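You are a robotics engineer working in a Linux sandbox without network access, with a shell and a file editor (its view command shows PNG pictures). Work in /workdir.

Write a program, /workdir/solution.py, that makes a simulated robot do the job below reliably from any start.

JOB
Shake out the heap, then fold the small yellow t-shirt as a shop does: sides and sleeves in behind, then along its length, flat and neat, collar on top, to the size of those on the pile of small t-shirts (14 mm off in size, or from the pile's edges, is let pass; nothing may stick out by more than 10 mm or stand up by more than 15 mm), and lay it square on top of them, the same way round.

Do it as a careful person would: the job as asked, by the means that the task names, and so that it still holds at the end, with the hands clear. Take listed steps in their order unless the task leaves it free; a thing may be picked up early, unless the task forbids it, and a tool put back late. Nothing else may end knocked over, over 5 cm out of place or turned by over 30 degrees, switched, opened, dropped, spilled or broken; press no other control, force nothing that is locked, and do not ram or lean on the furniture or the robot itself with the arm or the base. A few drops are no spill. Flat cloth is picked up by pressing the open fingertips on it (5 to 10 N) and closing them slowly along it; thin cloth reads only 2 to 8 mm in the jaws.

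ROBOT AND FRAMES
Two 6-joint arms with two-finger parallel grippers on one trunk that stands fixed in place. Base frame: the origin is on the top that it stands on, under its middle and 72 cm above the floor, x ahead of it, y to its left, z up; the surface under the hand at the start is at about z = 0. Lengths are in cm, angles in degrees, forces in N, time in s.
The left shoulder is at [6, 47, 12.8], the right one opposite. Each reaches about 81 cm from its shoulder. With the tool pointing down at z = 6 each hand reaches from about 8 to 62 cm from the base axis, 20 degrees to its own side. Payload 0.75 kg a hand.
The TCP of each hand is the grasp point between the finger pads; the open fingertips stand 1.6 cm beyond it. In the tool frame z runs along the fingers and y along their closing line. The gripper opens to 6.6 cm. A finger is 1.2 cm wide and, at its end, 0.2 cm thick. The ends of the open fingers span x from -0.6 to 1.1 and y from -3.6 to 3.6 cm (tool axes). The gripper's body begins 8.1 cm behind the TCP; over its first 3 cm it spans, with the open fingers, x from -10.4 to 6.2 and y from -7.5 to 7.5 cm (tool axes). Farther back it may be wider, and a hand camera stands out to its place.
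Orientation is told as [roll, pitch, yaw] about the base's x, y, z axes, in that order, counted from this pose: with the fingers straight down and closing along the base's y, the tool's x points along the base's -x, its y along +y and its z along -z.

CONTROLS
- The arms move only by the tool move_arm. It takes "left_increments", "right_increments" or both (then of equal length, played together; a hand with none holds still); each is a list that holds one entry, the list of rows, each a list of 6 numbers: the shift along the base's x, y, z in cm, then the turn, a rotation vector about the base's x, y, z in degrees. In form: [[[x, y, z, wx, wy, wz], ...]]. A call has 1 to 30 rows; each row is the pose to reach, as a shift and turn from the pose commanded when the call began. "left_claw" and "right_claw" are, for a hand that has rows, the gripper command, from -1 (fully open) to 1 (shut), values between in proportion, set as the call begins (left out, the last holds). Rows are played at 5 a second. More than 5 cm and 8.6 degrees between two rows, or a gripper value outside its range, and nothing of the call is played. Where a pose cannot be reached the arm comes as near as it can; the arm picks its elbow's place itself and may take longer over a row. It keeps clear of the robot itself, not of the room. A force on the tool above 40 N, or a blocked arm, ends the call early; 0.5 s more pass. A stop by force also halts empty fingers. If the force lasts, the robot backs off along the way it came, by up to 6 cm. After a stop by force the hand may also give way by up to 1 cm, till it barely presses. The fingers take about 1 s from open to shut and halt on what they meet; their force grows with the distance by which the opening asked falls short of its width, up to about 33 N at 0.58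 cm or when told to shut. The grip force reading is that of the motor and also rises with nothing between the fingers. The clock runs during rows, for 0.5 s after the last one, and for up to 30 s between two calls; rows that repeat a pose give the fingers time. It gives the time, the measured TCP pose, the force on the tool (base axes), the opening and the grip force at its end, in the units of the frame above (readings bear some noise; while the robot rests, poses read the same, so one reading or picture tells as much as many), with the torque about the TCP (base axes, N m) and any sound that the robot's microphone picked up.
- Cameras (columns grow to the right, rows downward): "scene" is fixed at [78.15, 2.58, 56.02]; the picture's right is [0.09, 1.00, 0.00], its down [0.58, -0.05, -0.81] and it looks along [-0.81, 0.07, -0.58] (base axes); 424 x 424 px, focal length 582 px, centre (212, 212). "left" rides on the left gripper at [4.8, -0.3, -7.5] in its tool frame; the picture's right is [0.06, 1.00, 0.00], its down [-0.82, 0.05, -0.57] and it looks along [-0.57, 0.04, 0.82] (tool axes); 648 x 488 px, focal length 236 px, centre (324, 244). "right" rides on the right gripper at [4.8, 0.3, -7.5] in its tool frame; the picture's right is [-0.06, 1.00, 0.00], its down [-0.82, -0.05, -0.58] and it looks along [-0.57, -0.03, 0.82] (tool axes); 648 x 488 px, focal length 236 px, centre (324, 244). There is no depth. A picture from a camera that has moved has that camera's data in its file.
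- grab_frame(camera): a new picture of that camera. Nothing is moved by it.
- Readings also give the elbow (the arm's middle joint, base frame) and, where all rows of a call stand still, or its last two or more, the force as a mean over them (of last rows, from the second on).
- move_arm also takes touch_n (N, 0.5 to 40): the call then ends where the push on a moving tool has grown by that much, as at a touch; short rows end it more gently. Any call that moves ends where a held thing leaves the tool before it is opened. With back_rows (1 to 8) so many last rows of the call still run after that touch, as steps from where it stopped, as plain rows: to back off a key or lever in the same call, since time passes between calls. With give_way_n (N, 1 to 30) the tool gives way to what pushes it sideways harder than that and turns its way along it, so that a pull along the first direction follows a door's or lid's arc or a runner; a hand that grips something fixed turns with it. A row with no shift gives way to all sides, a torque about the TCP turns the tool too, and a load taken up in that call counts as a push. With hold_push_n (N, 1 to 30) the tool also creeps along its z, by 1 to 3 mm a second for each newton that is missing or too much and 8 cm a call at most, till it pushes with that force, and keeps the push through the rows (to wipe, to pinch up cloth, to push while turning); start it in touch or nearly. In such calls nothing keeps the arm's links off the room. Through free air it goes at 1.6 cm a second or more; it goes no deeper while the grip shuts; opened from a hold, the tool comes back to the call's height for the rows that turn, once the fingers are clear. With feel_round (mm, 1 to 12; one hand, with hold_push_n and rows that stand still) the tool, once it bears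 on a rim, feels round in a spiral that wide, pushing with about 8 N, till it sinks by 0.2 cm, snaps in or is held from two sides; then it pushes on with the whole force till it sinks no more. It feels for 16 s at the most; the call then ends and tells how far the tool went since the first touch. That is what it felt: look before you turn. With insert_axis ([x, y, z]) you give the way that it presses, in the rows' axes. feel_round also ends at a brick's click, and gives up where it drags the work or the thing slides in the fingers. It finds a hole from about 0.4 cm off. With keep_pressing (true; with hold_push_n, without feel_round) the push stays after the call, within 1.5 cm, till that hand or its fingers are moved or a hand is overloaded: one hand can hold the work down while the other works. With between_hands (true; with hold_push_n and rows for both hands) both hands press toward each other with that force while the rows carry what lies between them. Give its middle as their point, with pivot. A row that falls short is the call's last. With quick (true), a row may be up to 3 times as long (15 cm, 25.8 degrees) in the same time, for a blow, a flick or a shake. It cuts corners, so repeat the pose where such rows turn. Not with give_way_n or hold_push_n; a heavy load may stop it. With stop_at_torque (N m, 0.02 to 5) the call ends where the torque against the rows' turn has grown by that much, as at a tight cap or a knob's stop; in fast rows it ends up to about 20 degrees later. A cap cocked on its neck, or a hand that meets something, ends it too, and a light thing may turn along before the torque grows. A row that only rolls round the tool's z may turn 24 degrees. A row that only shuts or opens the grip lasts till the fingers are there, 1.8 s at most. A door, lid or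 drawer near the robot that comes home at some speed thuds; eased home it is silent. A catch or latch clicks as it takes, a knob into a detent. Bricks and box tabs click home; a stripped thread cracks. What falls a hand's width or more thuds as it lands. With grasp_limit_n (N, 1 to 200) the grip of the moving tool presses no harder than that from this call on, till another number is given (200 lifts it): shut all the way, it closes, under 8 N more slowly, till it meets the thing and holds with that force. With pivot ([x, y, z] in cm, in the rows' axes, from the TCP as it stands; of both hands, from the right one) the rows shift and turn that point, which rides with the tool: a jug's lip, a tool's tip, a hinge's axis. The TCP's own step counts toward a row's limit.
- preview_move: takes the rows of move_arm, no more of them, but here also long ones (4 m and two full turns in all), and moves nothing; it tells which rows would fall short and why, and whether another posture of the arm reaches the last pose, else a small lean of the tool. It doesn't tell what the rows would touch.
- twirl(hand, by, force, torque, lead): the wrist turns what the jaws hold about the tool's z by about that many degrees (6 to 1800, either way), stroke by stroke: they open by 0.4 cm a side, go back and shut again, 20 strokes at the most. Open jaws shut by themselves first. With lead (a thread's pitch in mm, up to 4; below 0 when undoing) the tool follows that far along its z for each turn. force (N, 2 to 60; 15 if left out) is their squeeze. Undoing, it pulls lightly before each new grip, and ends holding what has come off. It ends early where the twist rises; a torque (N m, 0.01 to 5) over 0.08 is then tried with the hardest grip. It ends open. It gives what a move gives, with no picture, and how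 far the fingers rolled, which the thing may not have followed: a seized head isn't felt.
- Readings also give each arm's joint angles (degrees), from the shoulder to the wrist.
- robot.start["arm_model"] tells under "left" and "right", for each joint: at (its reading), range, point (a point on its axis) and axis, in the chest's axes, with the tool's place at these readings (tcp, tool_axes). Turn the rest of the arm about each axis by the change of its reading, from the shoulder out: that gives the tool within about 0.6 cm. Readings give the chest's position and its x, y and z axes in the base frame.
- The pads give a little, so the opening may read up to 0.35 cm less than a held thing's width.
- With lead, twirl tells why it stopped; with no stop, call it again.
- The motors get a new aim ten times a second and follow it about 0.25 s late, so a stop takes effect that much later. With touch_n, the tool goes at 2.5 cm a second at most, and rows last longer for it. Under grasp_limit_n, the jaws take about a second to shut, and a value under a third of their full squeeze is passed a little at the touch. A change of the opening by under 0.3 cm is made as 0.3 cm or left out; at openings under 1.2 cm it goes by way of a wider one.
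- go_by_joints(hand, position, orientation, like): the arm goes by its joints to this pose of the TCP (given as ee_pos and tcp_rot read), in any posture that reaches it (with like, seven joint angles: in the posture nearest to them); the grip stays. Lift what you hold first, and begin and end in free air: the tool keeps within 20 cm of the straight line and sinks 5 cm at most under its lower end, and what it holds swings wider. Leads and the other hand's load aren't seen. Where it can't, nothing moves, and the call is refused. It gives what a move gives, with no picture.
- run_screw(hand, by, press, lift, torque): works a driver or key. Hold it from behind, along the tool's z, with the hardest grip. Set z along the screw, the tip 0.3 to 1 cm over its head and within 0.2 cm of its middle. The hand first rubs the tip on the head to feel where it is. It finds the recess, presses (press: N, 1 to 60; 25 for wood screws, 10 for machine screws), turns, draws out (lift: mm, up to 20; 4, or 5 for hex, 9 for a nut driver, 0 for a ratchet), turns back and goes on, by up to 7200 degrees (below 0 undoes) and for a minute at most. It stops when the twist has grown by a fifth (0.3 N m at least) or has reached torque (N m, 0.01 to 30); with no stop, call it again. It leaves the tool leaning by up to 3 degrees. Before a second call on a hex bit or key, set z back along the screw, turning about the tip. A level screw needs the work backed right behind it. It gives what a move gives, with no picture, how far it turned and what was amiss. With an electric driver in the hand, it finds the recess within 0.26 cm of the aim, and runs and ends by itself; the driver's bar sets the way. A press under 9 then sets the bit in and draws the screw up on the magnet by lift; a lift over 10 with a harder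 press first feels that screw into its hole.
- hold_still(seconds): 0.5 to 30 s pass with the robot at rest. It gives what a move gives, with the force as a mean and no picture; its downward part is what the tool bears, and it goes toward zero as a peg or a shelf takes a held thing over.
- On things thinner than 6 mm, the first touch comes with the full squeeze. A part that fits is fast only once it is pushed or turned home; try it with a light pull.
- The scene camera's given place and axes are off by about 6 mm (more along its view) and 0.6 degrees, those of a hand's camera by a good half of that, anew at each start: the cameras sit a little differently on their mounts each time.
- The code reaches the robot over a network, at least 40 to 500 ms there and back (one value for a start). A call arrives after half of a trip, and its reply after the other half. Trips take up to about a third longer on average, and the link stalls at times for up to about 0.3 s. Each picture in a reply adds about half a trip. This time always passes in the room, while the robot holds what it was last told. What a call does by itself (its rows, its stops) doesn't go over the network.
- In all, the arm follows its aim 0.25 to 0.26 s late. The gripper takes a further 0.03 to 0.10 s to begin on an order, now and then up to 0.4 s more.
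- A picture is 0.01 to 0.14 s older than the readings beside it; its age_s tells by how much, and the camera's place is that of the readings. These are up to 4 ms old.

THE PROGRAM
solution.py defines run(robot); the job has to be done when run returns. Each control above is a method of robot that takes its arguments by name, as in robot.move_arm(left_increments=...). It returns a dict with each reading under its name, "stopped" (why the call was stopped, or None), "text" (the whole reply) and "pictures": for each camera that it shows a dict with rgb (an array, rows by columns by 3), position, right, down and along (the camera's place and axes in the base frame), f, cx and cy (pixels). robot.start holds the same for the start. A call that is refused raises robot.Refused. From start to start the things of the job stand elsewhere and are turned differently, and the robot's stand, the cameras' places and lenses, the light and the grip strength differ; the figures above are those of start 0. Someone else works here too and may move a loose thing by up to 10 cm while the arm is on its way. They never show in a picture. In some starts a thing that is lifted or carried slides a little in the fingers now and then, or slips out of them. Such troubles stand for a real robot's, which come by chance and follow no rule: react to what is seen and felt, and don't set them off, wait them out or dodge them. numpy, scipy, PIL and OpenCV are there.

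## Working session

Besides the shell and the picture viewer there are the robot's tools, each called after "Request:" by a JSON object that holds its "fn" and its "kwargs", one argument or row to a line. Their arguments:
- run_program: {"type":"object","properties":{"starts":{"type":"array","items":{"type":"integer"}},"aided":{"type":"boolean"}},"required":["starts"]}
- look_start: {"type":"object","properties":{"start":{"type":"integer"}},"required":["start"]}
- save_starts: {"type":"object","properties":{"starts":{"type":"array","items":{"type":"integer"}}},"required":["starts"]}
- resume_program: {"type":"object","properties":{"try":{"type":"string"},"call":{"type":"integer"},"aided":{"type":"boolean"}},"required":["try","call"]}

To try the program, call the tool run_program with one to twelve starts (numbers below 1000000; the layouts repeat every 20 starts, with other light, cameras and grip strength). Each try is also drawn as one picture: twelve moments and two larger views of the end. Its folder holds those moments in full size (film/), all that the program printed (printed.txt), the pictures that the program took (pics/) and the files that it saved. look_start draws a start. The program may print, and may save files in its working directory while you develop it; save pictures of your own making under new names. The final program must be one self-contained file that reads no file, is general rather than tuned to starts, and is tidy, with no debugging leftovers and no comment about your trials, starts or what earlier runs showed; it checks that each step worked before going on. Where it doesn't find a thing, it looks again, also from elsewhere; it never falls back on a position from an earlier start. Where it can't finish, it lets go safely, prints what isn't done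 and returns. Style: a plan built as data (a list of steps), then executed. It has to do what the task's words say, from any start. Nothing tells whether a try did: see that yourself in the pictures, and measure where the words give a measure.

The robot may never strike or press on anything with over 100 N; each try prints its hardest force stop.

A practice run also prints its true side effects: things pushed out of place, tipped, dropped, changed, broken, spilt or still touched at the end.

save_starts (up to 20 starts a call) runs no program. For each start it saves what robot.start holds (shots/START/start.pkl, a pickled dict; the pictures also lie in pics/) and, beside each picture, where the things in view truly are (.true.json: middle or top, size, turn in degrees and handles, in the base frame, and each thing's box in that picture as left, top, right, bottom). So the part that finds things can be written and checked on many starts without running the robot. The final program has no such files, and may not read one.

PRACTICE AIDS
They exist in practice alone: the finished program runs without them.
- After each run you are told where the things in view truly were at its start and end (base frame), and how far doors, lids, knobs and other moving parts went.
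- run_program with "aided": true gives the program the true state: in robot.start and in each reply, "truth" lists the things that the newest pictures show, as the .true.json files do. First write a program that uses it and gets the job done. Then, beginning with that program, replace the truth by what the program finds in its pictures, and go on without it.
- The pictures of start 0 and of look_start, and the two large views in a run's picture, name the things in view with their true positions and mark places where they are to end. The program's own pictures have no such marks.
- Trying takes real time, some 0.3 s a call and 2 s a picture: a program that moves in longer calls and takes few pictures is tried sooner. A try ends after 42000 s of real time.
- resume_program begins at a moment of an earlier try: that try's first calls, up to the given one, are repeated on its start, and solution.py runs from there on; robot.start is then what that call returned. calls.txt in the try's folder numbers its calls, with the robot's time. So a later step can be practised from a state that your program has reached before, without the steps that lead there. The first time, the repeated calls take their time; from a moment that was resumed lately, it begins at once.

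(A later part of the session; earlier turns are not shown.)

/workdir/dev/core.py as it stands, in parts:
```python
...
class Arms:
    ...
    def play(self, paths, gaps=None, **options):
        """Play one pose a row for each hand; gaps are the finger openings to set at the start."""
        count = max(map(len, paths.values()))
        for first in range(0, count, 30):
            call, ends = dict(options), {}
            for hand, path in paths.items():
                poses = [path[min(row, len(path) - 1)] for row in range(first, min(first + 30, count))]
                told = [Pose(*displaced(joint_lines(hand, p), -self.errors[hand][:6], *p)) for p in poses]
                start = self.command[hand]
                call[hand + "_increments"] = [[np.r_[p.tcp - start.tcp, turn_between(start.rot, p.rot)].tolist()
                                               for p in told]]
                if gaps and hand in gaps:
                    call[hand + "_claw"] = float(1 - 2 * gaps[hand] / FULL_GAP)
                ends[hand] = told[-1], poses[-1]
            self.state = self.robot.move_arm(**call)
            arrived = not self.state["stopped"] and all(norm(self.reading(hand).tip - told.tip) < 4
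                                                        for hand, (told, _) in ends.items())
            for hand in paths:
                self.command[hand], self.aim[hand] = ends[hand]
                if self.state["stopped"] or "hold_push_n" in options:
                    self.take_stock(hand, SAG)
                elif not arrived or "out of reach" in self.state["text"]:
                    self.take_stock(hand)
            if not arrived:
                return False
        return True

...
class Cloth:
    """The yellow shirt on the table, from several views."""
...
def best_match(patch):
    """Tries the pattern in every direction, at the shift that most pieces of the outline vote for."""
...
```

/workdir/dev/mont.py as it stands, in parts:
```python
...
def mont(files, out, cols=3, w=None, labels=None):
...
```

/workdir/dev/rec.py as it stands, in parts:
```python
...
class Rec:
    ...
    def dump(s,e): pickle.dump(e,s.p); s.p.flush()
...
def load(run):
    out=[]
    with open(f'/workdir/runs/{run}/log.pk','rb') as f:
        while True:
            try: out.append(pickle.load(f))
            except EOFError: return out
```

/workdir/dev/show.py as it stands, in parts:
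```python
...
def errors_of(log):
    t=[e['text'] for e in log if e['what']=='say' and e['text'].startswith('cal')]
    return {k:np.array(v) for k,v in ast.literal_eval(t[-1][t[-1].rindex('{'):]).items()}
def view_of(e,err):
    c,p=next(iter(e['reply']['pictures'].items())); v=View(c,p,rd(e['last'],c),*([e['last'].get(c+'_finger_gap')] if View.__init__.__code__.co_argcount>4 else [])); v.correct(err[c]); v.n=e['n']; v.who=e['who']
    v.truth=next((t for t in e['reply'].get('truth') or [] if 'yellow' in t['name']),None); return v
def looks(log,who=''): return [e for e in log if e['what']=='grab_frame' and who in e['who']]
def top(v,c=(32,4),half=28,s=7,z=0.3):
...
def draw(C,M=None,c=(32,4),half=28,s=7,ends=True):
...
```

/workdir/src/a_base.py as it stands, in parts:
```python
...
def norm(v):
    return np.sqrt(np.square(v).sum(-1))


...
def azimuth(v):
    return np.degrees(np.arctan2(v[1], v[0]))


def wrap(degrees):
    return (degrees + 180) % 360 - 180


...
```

View /workdir/view/a.jpg

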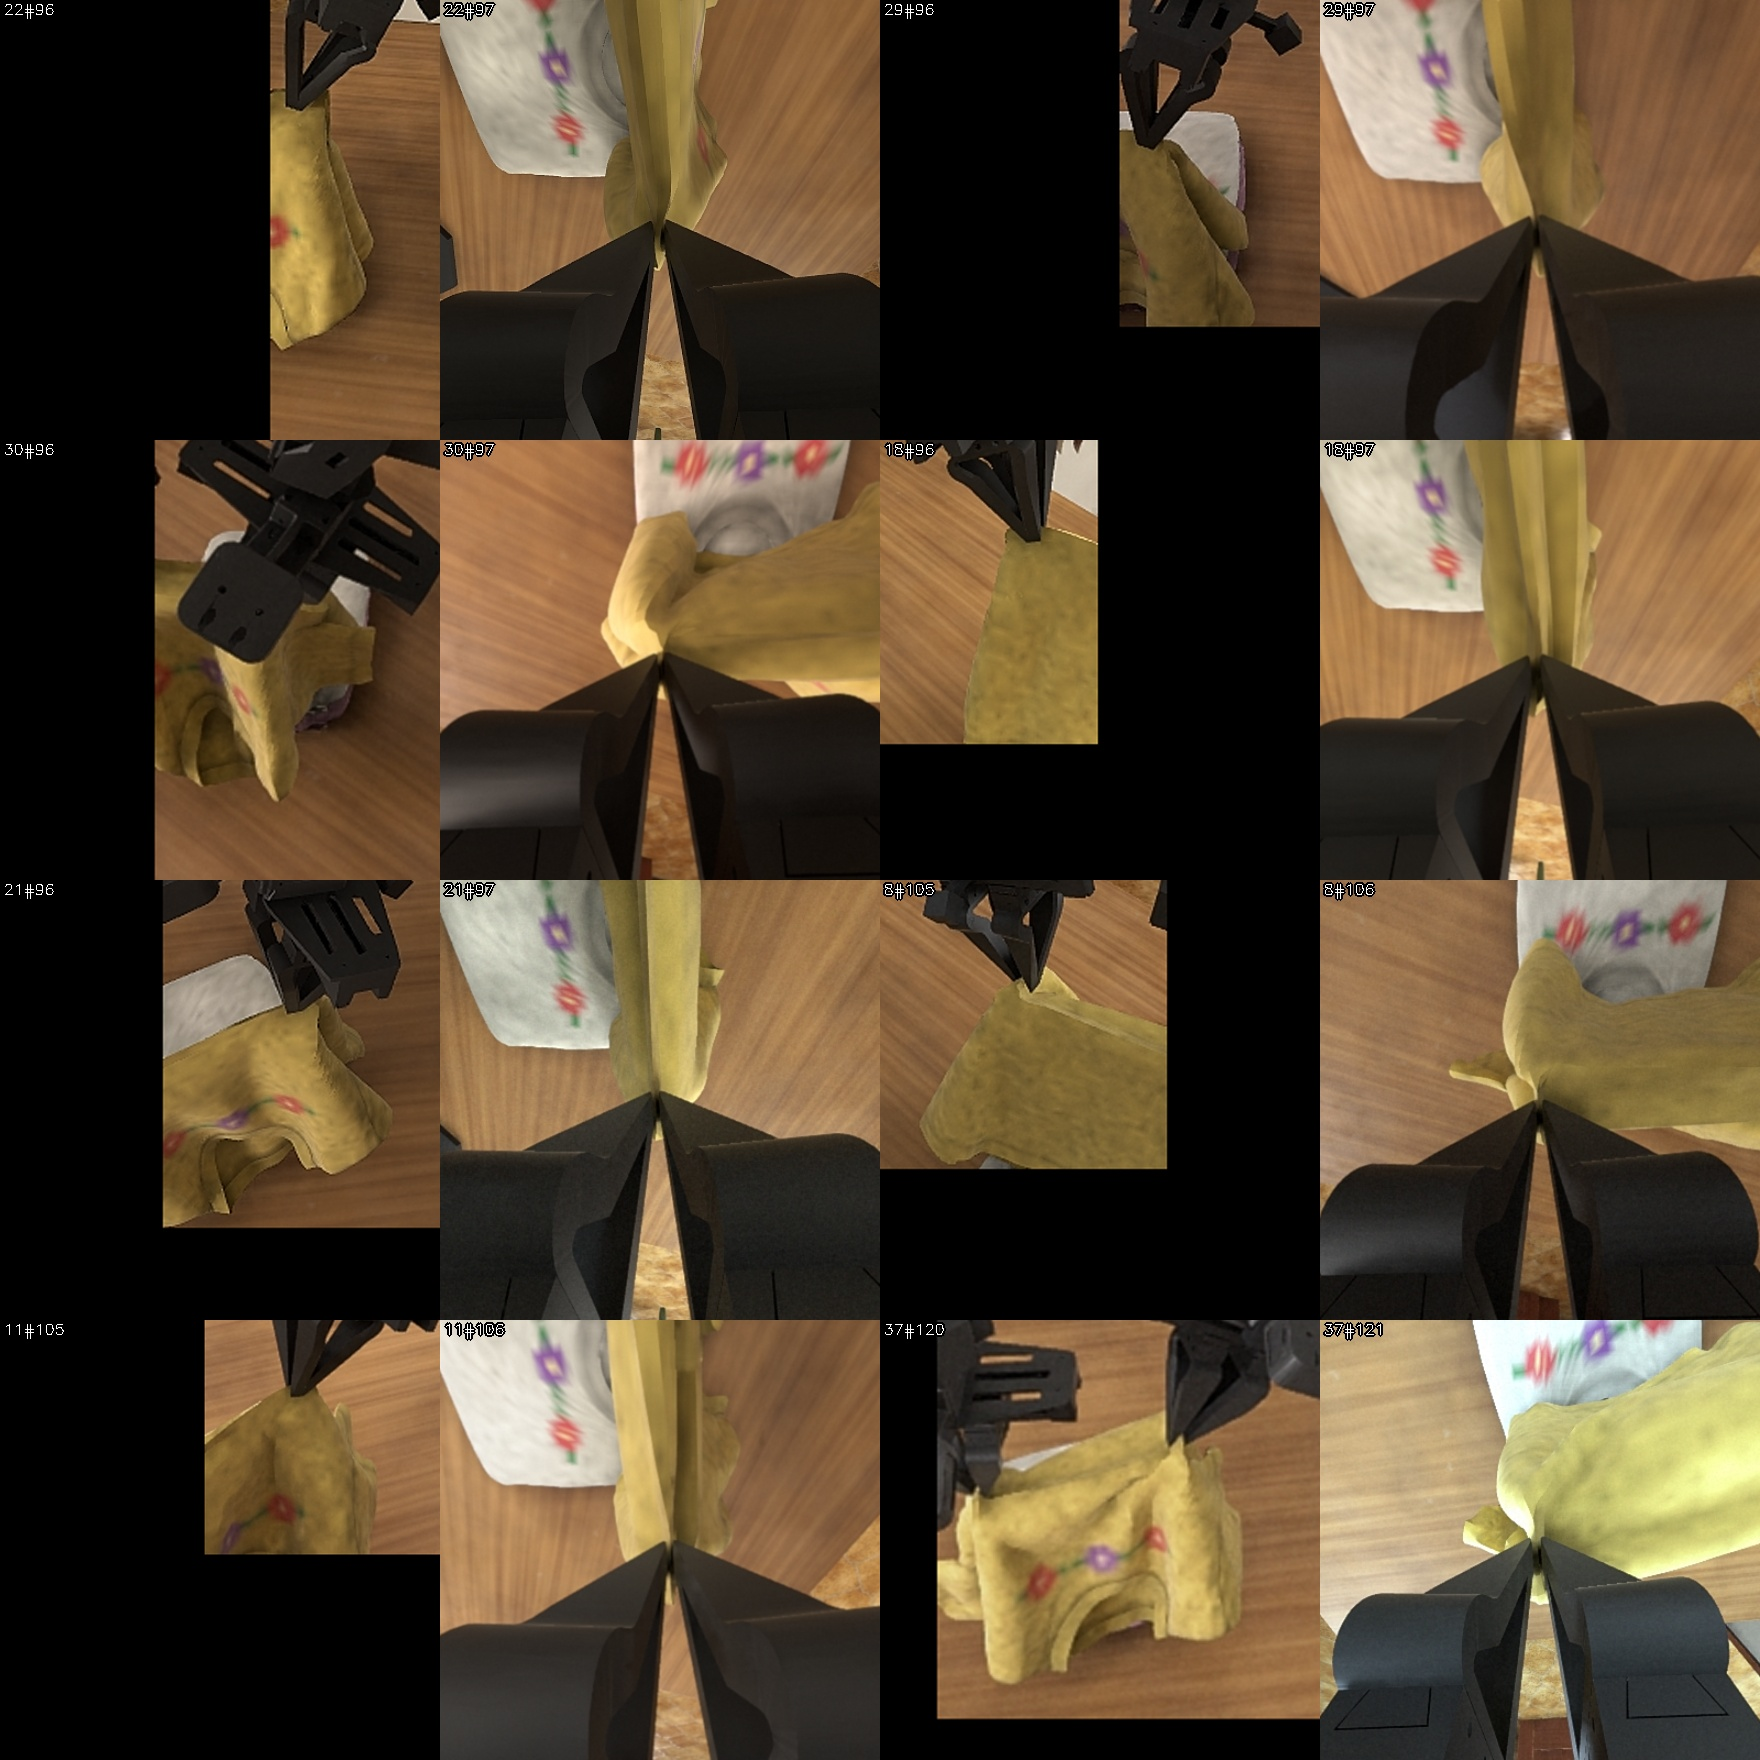

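```bash
cd /workdir && export OMP_NUM_THREADS=1 && cat > dev/t9.py <<'E'
from show import *
import pickle,glob,json
for n in range(20):
    s=pickle.load(open(f'/workdir/shots/{n}/start.pkl','rb')); p=s['pictures']['scene']; T={}
    for f in glob.glob(f'/workdir/shots/{n}/pics/*.true.json'):
        for t in json.load(open(f))['things']: T[t['name']]=t
    c=np.array(T['small yellow t-shirt']['own_corners']); w=T.get('folded white t-shirt')
    pos=np.array(p['position']); al=np.array(p['along']); aim=pos-al*pos[2]/al[2]
    print(n,np.round(pos),np.round(aim[:2]),round(p['f']),'2-3 az',round(azimuth(c[2]-c[3])),'pile',w and (w['centre'][:2],round(wrap(w['yaw']+90))))
print([(k,v.get('centre'),v.get('size')) for k,v in T.items()])
ims=[];labs=[]
for run in sorted(glob.glob('/workdir/runs/011*')):
    log=load(run.split('/')[-1])
    for e in looks(log,'fling')[:]:
        if e['args']['camera']=='scene' and e['last']['left_ee_pos'][2]>35 and sum(l.startswith(run[23:]+'#') for l in labs)<1:
            ims.append(e['reply']['pictures']['scene']['rgb'][...,::-1]); labs.append(f"{run[23:]}#{e['n']}")
mont(ims,'/workdir/view/a.jpg',4,330,labs)
E
python3 dev/t9.py
```

```text
0 [78.  3. 56.] [0. 9.] 582 2-3 az 25 pile ([29.0, -26.8], -22)
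1 [ -3. -35.  60.] [50. 38.] 582 2-3 az 162 pile ([27.6, -42.1], -17)
2 [101. -23.  85.] [ 9. 25.] 582 2-3 az -110 pile ([33.8, -41.1], 15)
3 [56. 37. 71.] [11. -6.] 582 2-3 az 14 pile ([28.0, -32.2], -7)
4 [81. -0. 60.] [7. 3.] 582 2-3 az 53 pile ([27.2, -47.7], 6)
5 [-18.  48.  52.] [ 52. -22.] 582 2-3 az -110 pile ([28.9, -29.0], 32)
6 [-16.  40.  62.] [ 59. -17.] 582 2-3 az 72 pile ([30.0, -31.6], 31)
7 [-16. -70.  60.] [74. 28.] 449 2-3 az 13 pile ([25.7, -41.2], 18)
8 [ -4. -31.  64.] [50. 32.] 582 2-3 az -84 pile ([30.1, -40.9], 12)
9 [ -4. -34.  64.] [50. 34.] 582 2-3 az -100 pile ([31.1, -24.8], -37)
10 [ 59. -18.  69.] [11. 17.] 582 2-3 az -157 pile ([36.2, -32.7], 37)
11 [76. -7. 54.] [ 2. 21.] 582 2-3 az -121 pile ([36.9, -30.6], -6)
12 [78. 11. 56.] [0. 9.] 582 2-3 az 134 pile ([29.1, -32.9], 19)
13 [  6. -33.  67.] [39. 33.] 582 2-3 az 1 pile ([36.2, -42.6], -7)
14 [ 60. -37.  54.] [ 6. 28.] 582 2-3 az 24 pile ([36.5, -41.6], 17)
15 [ -3. -37.  60.] [50. 38.] 582 2-3 az 57 pile ([29.2, -41.0], -1)
16 [68. 19. 68.] [10. -7.] 582 2-3 az 15 pile ([33.6, -31.3], -31)
17 [75. 23. 56.] [ 1. -3.] 582 2-3 az -147 pile ([35.3, -25.9], -32)
18 [ -4. -40.  54.] [51. 45.] 582 2-3 az -106 pile ([34.7, -31.8], 1)
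19 [-7. 36. 74.] [53. -6.] 533 2-3 az 157 pile ([29.1, -35.2], 16)
[('small yellow t-shirt', [35.6, 7.6, 2.1], None), ('top towel arm', [71.7, 31.3, 35.0], None), ('folded white t-shirt', [29.1, -35.2, 3.0], [16.3, 17.8, 2.0]), ('glass cloth', [74.2, 21.5, 16.1], None), ('folded pink t-shirt', [29.5, -35.4, 1.0], [16.3, 17.8, 2.0]), ('lowest towel arm', [76.5, 24.4, 26.0], None)]
```

View /workdir/view/a.jpg

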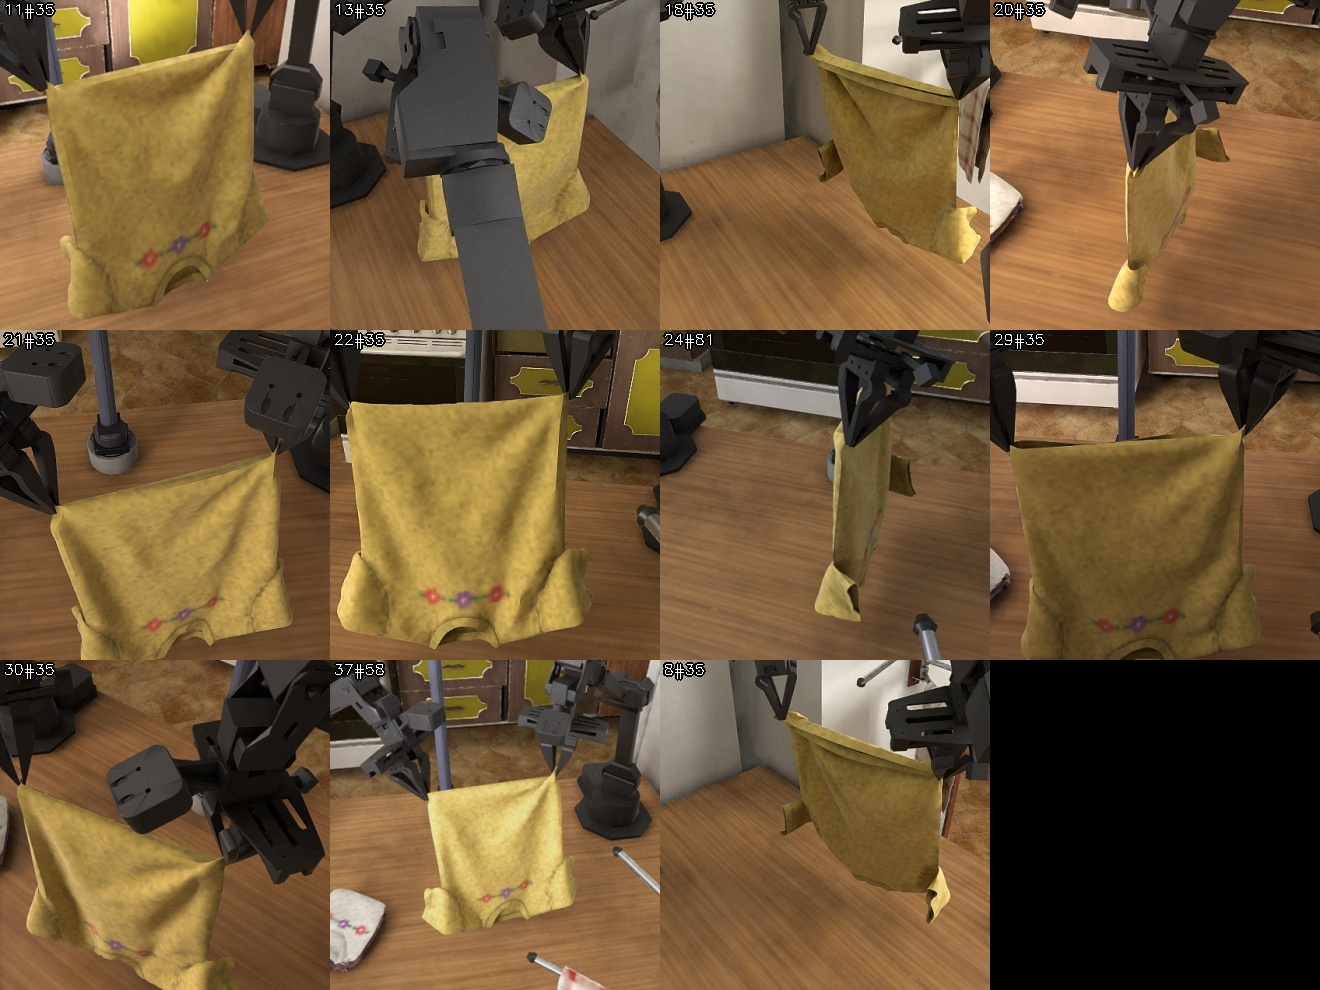

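```bash
cd /workdir && export OMP_NUM_THREADS=1 && cat > dev/mk.py <<'E'
"""collects surveys (with truth) of the given runs into small pickles: dev/set/RUN.pk = [(n, who, [look entries], err, what was done before)]"""
from show import *
import pickle,glob,os
os.makedirs('/workdir/dev/set',exist_ok=True)
for pat in sys.argv[1:]:
  for run in sorted(glob.glob(f'/workdir/runs/{pat}*')):
    run=run.split('/')[-1]
    try: log=load(run); err=errors_of(log)
    except Exception as x: print(run,x); continue
    G=[]; T={}; said=''; pile0=None; moves=[]; held=False; prev=None
    for e in log:
        for t in (e.get('reply') or {}).get('truth') or []:
            if t['name'] in T and 'centre' in t and 'push' not in e.get('who','') and ('white' in t['name'] or 'yellow' in t['name'] and not held):
                d=norm(np.subtract(t['centre'],T[t['name']]['centre']))
                if d>1: moves.append((e['n'],e['who'][-25:],t['name'][:12],round(d,1)))
            T[t['name']]=t
        if 'hold_push_n' in e.get('args',{}): held=True
        if e['what']=='say' and e['text'].split()[0] in('did','setback','folded'): said=e['text']
        if e['what']=='grab_frame':
            e['things']=dict(T)
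            if G and G[-1][1]==e['who'] and ('survey' not in e['who'] or G[-1][2][-1]['n']==e['n']-1): G[-1][2].append(e)
            else: G.append((e['n'],e['who'],[e],err,said))
    pickle.dump(G,open(f'/workdir/dev/set/{run}.pk','wb')); print(run,len(G),moves)
E
df -h /workdir | tail -1; python3 dev/mk.py 009 010 011; du -sh dev/set
```

```text
/dev/vda        252G  5.2G   77G   7% /
009_start0 18 []
009_start1 16 []
009_start10 16 []
009_start12 13 []
009_start15 13 []
009_start17 11 []
009_start2 13 []
009_start3 16 []
009_start4 19 []
009_start5 16 []
009_start6 16 []
009_start9 16 []
010_start0 24 [(108, 'carry/go', 'folded white', np.float64(6.6)), (111, 'carry/go', 'folded white', np.float64(14.2)), (114, 'carry/go', 'folded white', np.float64(4.6))]
010_start1 17 []
010_start10 26 [(121, 'carry/go', 'folded white', np.float64(1.4))]
010_start12 22 []
010_start15 29 [(126, 'carry/go', 'folded white', np.float64(4.8))]
010_start17 23 [(103, 'carry/go', 'folded white', np.float64(8.9)), (106, 'carry/go', 'folded white', np.float64(9.1)), (109, 'carry/go', 'folded white', np.float64(7.8)), (112, 'carry/go', 'folded white', np.float64(3.5))]
010_start2 23 []
010_start3 22 []
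010_start4 24 [(112, 'carry/go', 'folded white', np.float64(14.3))]
010_start5 22 []
010_start6 31 [(132, 'carry/go', 'folded white', np.float64(10.1))]
010_start9 25 []
011_start11 27 []
011_start13 16 []
011_start18 25 []
011_start20 16 []
011_start21 25 []
011_start22 25 []
011_start24 17 []
011_start25 8 []
011_start29 25 []
011_start30 25 []
011_start37 30 []
011_start8 27 []
1.5G	dev/set
```

```bash
cd /workdir && export OMP_NUM_THREADS=1 && cat >> dev/show.py <<'E'
import pickle,glob
def groups(pat):
    for f in sorted(glob.glob(f'/workdir/dev/set/{pat}*.pk')):
        for n,who,E,err,said in pickle.load(open(f,'rb')): yield f.split('/')[-1][:-3].replace('_start','.')[1:],n,who,E,err,said
E
cat > dev/t10.py <<'E'
from show import *
ims=[];labs=[]
for run,n,who,E,err,said in groups('011'):
    if 'calibrate' in who:
        C=Cloth([view_of(e,err) for e in E]); c=C.patch.centre; ims.append(draw(C,None,c[:2],17,13)); labs.append(run)
mont(ims,'/workdir/view/a.jpg',4,442,labs)
E
python3 dev/t10.py
```

```text
(no output)
```

View /workdir/view/a.jpg

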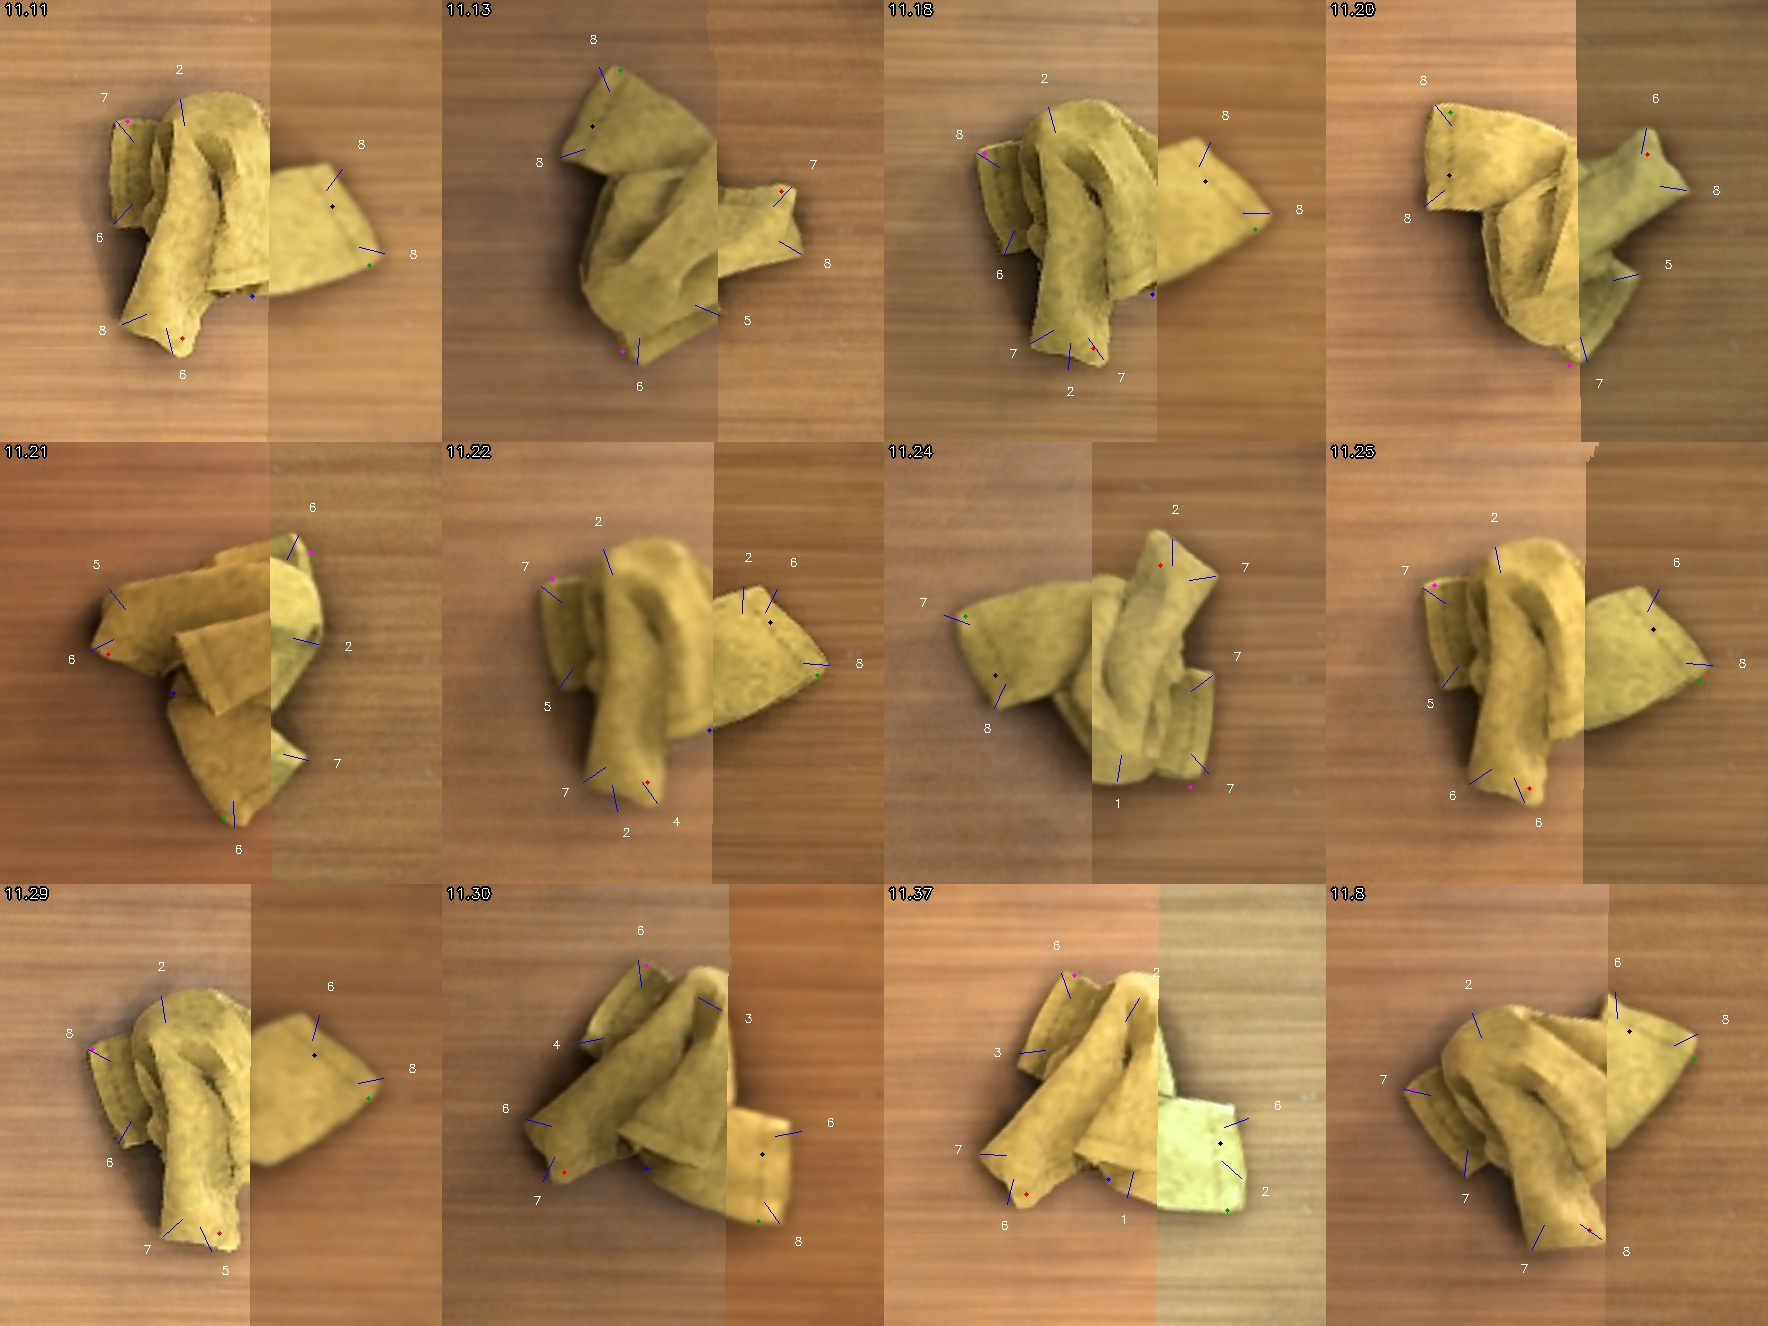

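```bash
cd /workdir && export OMP_NUM_THREADS=1 && cat > dev/t10.py <<'E'
from show import *
import re
ims=[];labs=[]
for run,n,who,E,err,said in groups(sys.argv[1]):
    if 'survey' in who and re.search(sys.argv[2],said):
        C=Cloth([view_of(e,err) for e in E]); c=C.patch.centre; M=best_match(C.patch); M.PLACES=M.places
        ims.append(draw(C,M,c[:2],23,6)); labs.append(f"{run}#{n} {M.score:.2f} {M.filled:.2f} "+said[4:12])
mont(ims,'/workdir/view/a.jpg',7,276,labs)
E
python3 dev/t10.py '01[01]' 'did \(|did any|setback \['
```

```text
(no output)
```

View /workdir/view/a.jpg

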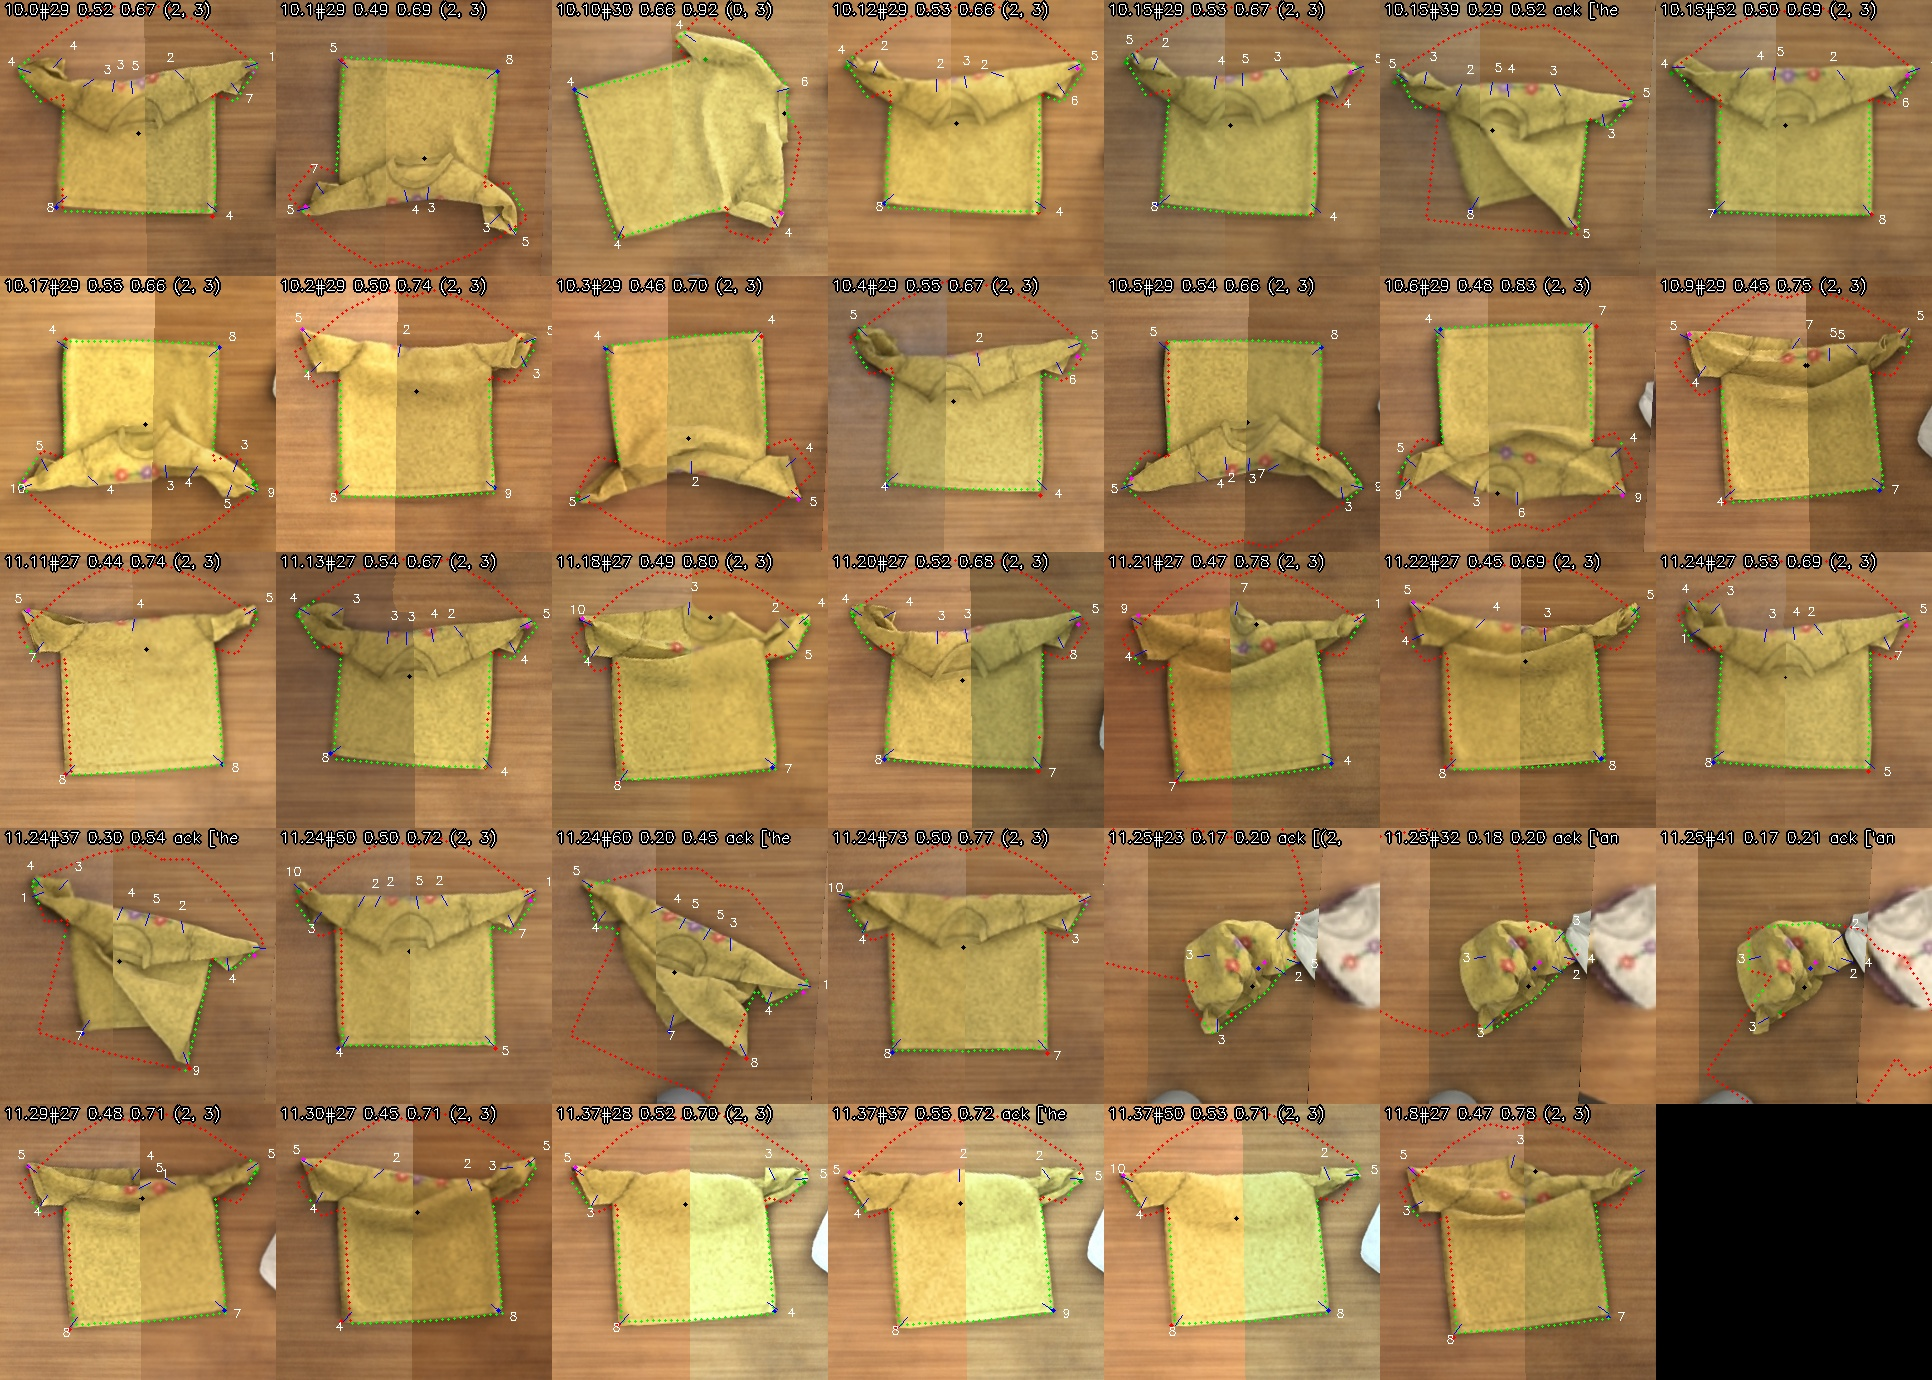

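```bash
cd /workdir && export OMP_NUM_THREADS=1 && cat dev/tr.py | head -20; for a in "011_start24 32 35" "011_start24 55 58" "011_start25 15 21" "010_start15 34 37" "011_start37 33 35"; do echo "=== $a"; python3 dev/tr.py $a | cut -c1-260; done; grep -h '!!' runs/01[01]*/trace.txt | sed 's/[0-9.-]\+/N/g' | cut -c1-170 | sort | uniq -c | sort -rn | head -20
```

```text
import sys; from rec import load; import numpy as np
run=sys.argv[1]; a,b=int(sys.argv[2]),int(sys.argv[3]); J='j' in sys.argv[4:]
f=lambda v,d=0:' '.join(f'{x:.{d}f}' for x in v)
for e in load(run):
    if not a<=e.get('n',0)<=b: continue
    if e['what']=='say': print('  >>',e['text'][:200])
    if e['what'] in('move_arm','hold_still','go_by_joints'):
        r=e['reply']; k=e['args']; s=f"#{e['n']} {e['who'].split('/')[-1]} t{r['t']}"
        for h in('left','right'):
            if h+'_increments' in k: s+=f" |{h[0].upper()} {f(r[h+'_ee_pos'],1)} F {f(r[h+'_ft_force'])} g{r[h+'_finger_gap']}"+(f" j {f(r[h+'_joint angles'])}" if J else '')
        t=[t for t in r.get('truth') or [] if 'yellow' in t['name']]
        if t and not J: s+=' || '+', '.join(f(p) for p in t[0]['own_corners'])
        if r['stopped']: s+=' !!'+r['stopped'][11:110]
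        print(s)
=== 011_start24 32 35
#32 take t47.0 |L 24.0 14.7 1.8 F 0 -1 7 g3.45 |R 22.5 -10.5 2.0 F -4 -8 9 g3.5 || 21 -10 0, 22 16 0, 47 20 1, 45 -17 1
#33 take t53.2 |L 23.9 14.3 1.8 F -2 1 10 g0.55 |R 22.3 -10.0 2.0 F -3 -5 10 g0.28 || 21 -10 1, 23 15 1, 47 20 1, 44 -17 1
#34 go t55.5 |L 27.8 15.1 16.7 F -1 1 1 g0.0 |R 21.0 -9.2 16.7 F -1 1 1 g0.28 || 20 -9 15, 19 9 0, 43 17 1, 32 -20 1 !!row 3 (left hand): the held thing left the tool; the commanded pose is now the measured one
  >> setback ['hem'] stopped in row 3 (left hand): the held thing left the tool; the commanded pose is now the measured one
#35 let_go t57.5 |L 27.9 14.9 25.5 F -5 9 -6 g2.99 |R 21.1 -9.1 25.8 F -5 -9 -6 g2.97 || 13 -9 1, 19 9 0, 43 17 1, 32 -20 1
=== 011_start24 55 58
#55 take t85.7 |L 20.9 14.7 1.8 F -0 -2 8 g3.45 |R 20.7 -9.2 2.0 F -2 -6 11 g3.47 || 19 -10 0, 19 16 0, 45 23 1, 44 -16 1
#56 take t91.9 |L 20.9 14.5 1.7 F 2 -4 13 g0.6 |R 20.6 -8.8 2.0 F -2 -0 11 g0.55 || 19 -9 0, 19 15 1, 44 23 1, 42 -16 1
#57 go t93.8 |L 27.4 14.6 21.6 F 3 -6 5 g0.0 |R 19.3 -8.3 20.3 F 0 1 2 g0.32 || 18 -8 19, 16 0 1, 39 15 1, 22 -21 1 !!row 4 (left hand): the held thing left the tool; the commanded pose is now the measured one
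  >> setback ['hem'] stopped in row 4 (left hand): the held thing left the tool; the commanded pose is now the measured one
#58 let_go t95.8 |L 27.3 14.6 30.3 F -7 10 -9 g2.99 |R 19.4 -8.3 29.1 F -4 -11 -7 g3.01 || 11 -11 0, 15 1 1, 39 15 1, 22 -21 1
=== 011_start25 15 21
  >> aim left [40.5 14.   0. ] [-0.2  1.   0. ] 0.34
#16 take t22.9 |L 40.4 14.2 2.1 F 1 -2 11 g3.46 |R 34.6 -4.8 2.1 F 1 3 4 g3.49 || 26 9 0, 30 5 3, 34 -5 0, 41 15 0
#17 take t29.2 |L 40.5 14.1 2.1 F 0 1 10 g0.51 |R 34.9 -4.7 2.0 F 2 3 12 g0.26 || 26 9 0, 30 4 3, 35 -5 0, 40 16 0
#18 go t31.5 |L 27.8 11.7 31.8 F 8 -13 8 g0.45 |R 27.3 -4.6 32.0 F 2 6 -2 g0.26 || 19 10 17, 21 0 23, 27 -4 30, 23 14 10
#19 go t32.8 |L 27.8 16.1 33.1 F 8 -15 10 g0.45 |R 27.6 -9.2 32.9 F 10 18 10 g0.26 || 22 16 18, 22 7 22, 28 -9 32, 26 22 12
  >> stretch 24.9 24.9 0.02
#20 go t34.5 |L 27.8 19.3 33.2 F 1 -1 3 g0.0 |R 28.1 -12.5 33.2 F 2 3 4 g0.26 || 18 -10 1, 26 -15 6, 28 -12 32, 26 -15 0 !!row 1 (left hand): the held thing left the tool; the commanded pose is now the measured one
  >> setback [(2, 3)] stopped in row 1 (left hand): the held thing left the tool; the commanded pose is now the measured one
#21 let_go t36.5 |L 27.9 19.2 41.1 F 1 -1 -5 g3.01 |R 27.9 -12.4 41.4 F -2 -2 -8 g2.94 || 18 -9 0, 26 -14 2, 18 -9 0, 26 -15 0
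=== 010_start15 34 37
#34 take t57.8 |L 25.0 14.3 1.6 F 0 -1 8 g3.5 |R 22.8 -10.2 1.6 F 1 1 8 g3.47 || 22 -11 0, 23 15 0, 47 20 1, 45 -17 1
#35 take t64.1 |L 24.8 14.0 1.6 F -2 0 11 g0.65 |R 22.5 -9.9 1.6 F -2 -2 10 g0.27 || 22 -11 1, 24 14 1, 46 21 0, 44 -17 0
#36 go t66.4 |L 27.0 14.5 17.1 F 1 -2 0 g0.0 |R 25.6 -10.5 17.0 F 0 0 -1 g0.27 || 25 -12 16, 20 5 0, 41 18 0, 37 -20 0 !!row 3 (left hand): the held thing left the tool; the commanded pose is now the measured one
  >> setback ['hem'] stopped in row 3 (left hand): the held thing left the tool; the commanded pose is now the measured one
#37 let_go t69.1 |L 27.0 14.3 25.9 F -5 9 -6 g2.99 |R 25.7 -10.3 26.1 F -5 -10 -6 g2.96 || 17 -12 0, 20 6 0, 41 18 0, 37 -20 1
=== 011_start37 33 35
#33 take t42.8 |L 21.9 14.8 1.7 F 1 -1 9 g3.47 |R 24.4 -9.5 1.7 F -0 1 7 g3.51 || 21 16 0, 23 -10 0, 44 -15 0, 47 24 0
#34 take t48.8 |L 21.8 14.5 1.6 F -2 2 10 g0.43 |R 24.2 -9.3 1.7 F -3 -5 10 g0.0 || 21 16 1, 23 -10 0, 44 -15 0, 46 24 0
  >> setback ['hem'] the cloth is not in the fingers
#35 let_go t51.4 |L 21.6 15.5 9.1 F -0 -0 -6 g3.0 |R 24.3 -10.0 8.7 F 0 2 -6 g3.0 || 20 16 0, 23 -10 0, 44 -15 0, 46 24 0
    312       !! None ['stops so far: N, the hardest at N N']
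     12       !! stopped in row N (right hand): the force on the tool passed its limit at N N (the readings are from after the stop); the commanded pose is now the measured one [
      7       !! stopped in row N (left hand): the force on the tool passed its limit at N N (the readings are from after the stop); the commanded pose is now the measured one ['
      4       !! stopped in row N (left hand): the held thing left the tool; the commanded pose is now the measured one ['stopped in row N (left hand): the held thing left the to
      1       !! None ['heard: thud', 'stops so far: N, the hardest at N N']
```

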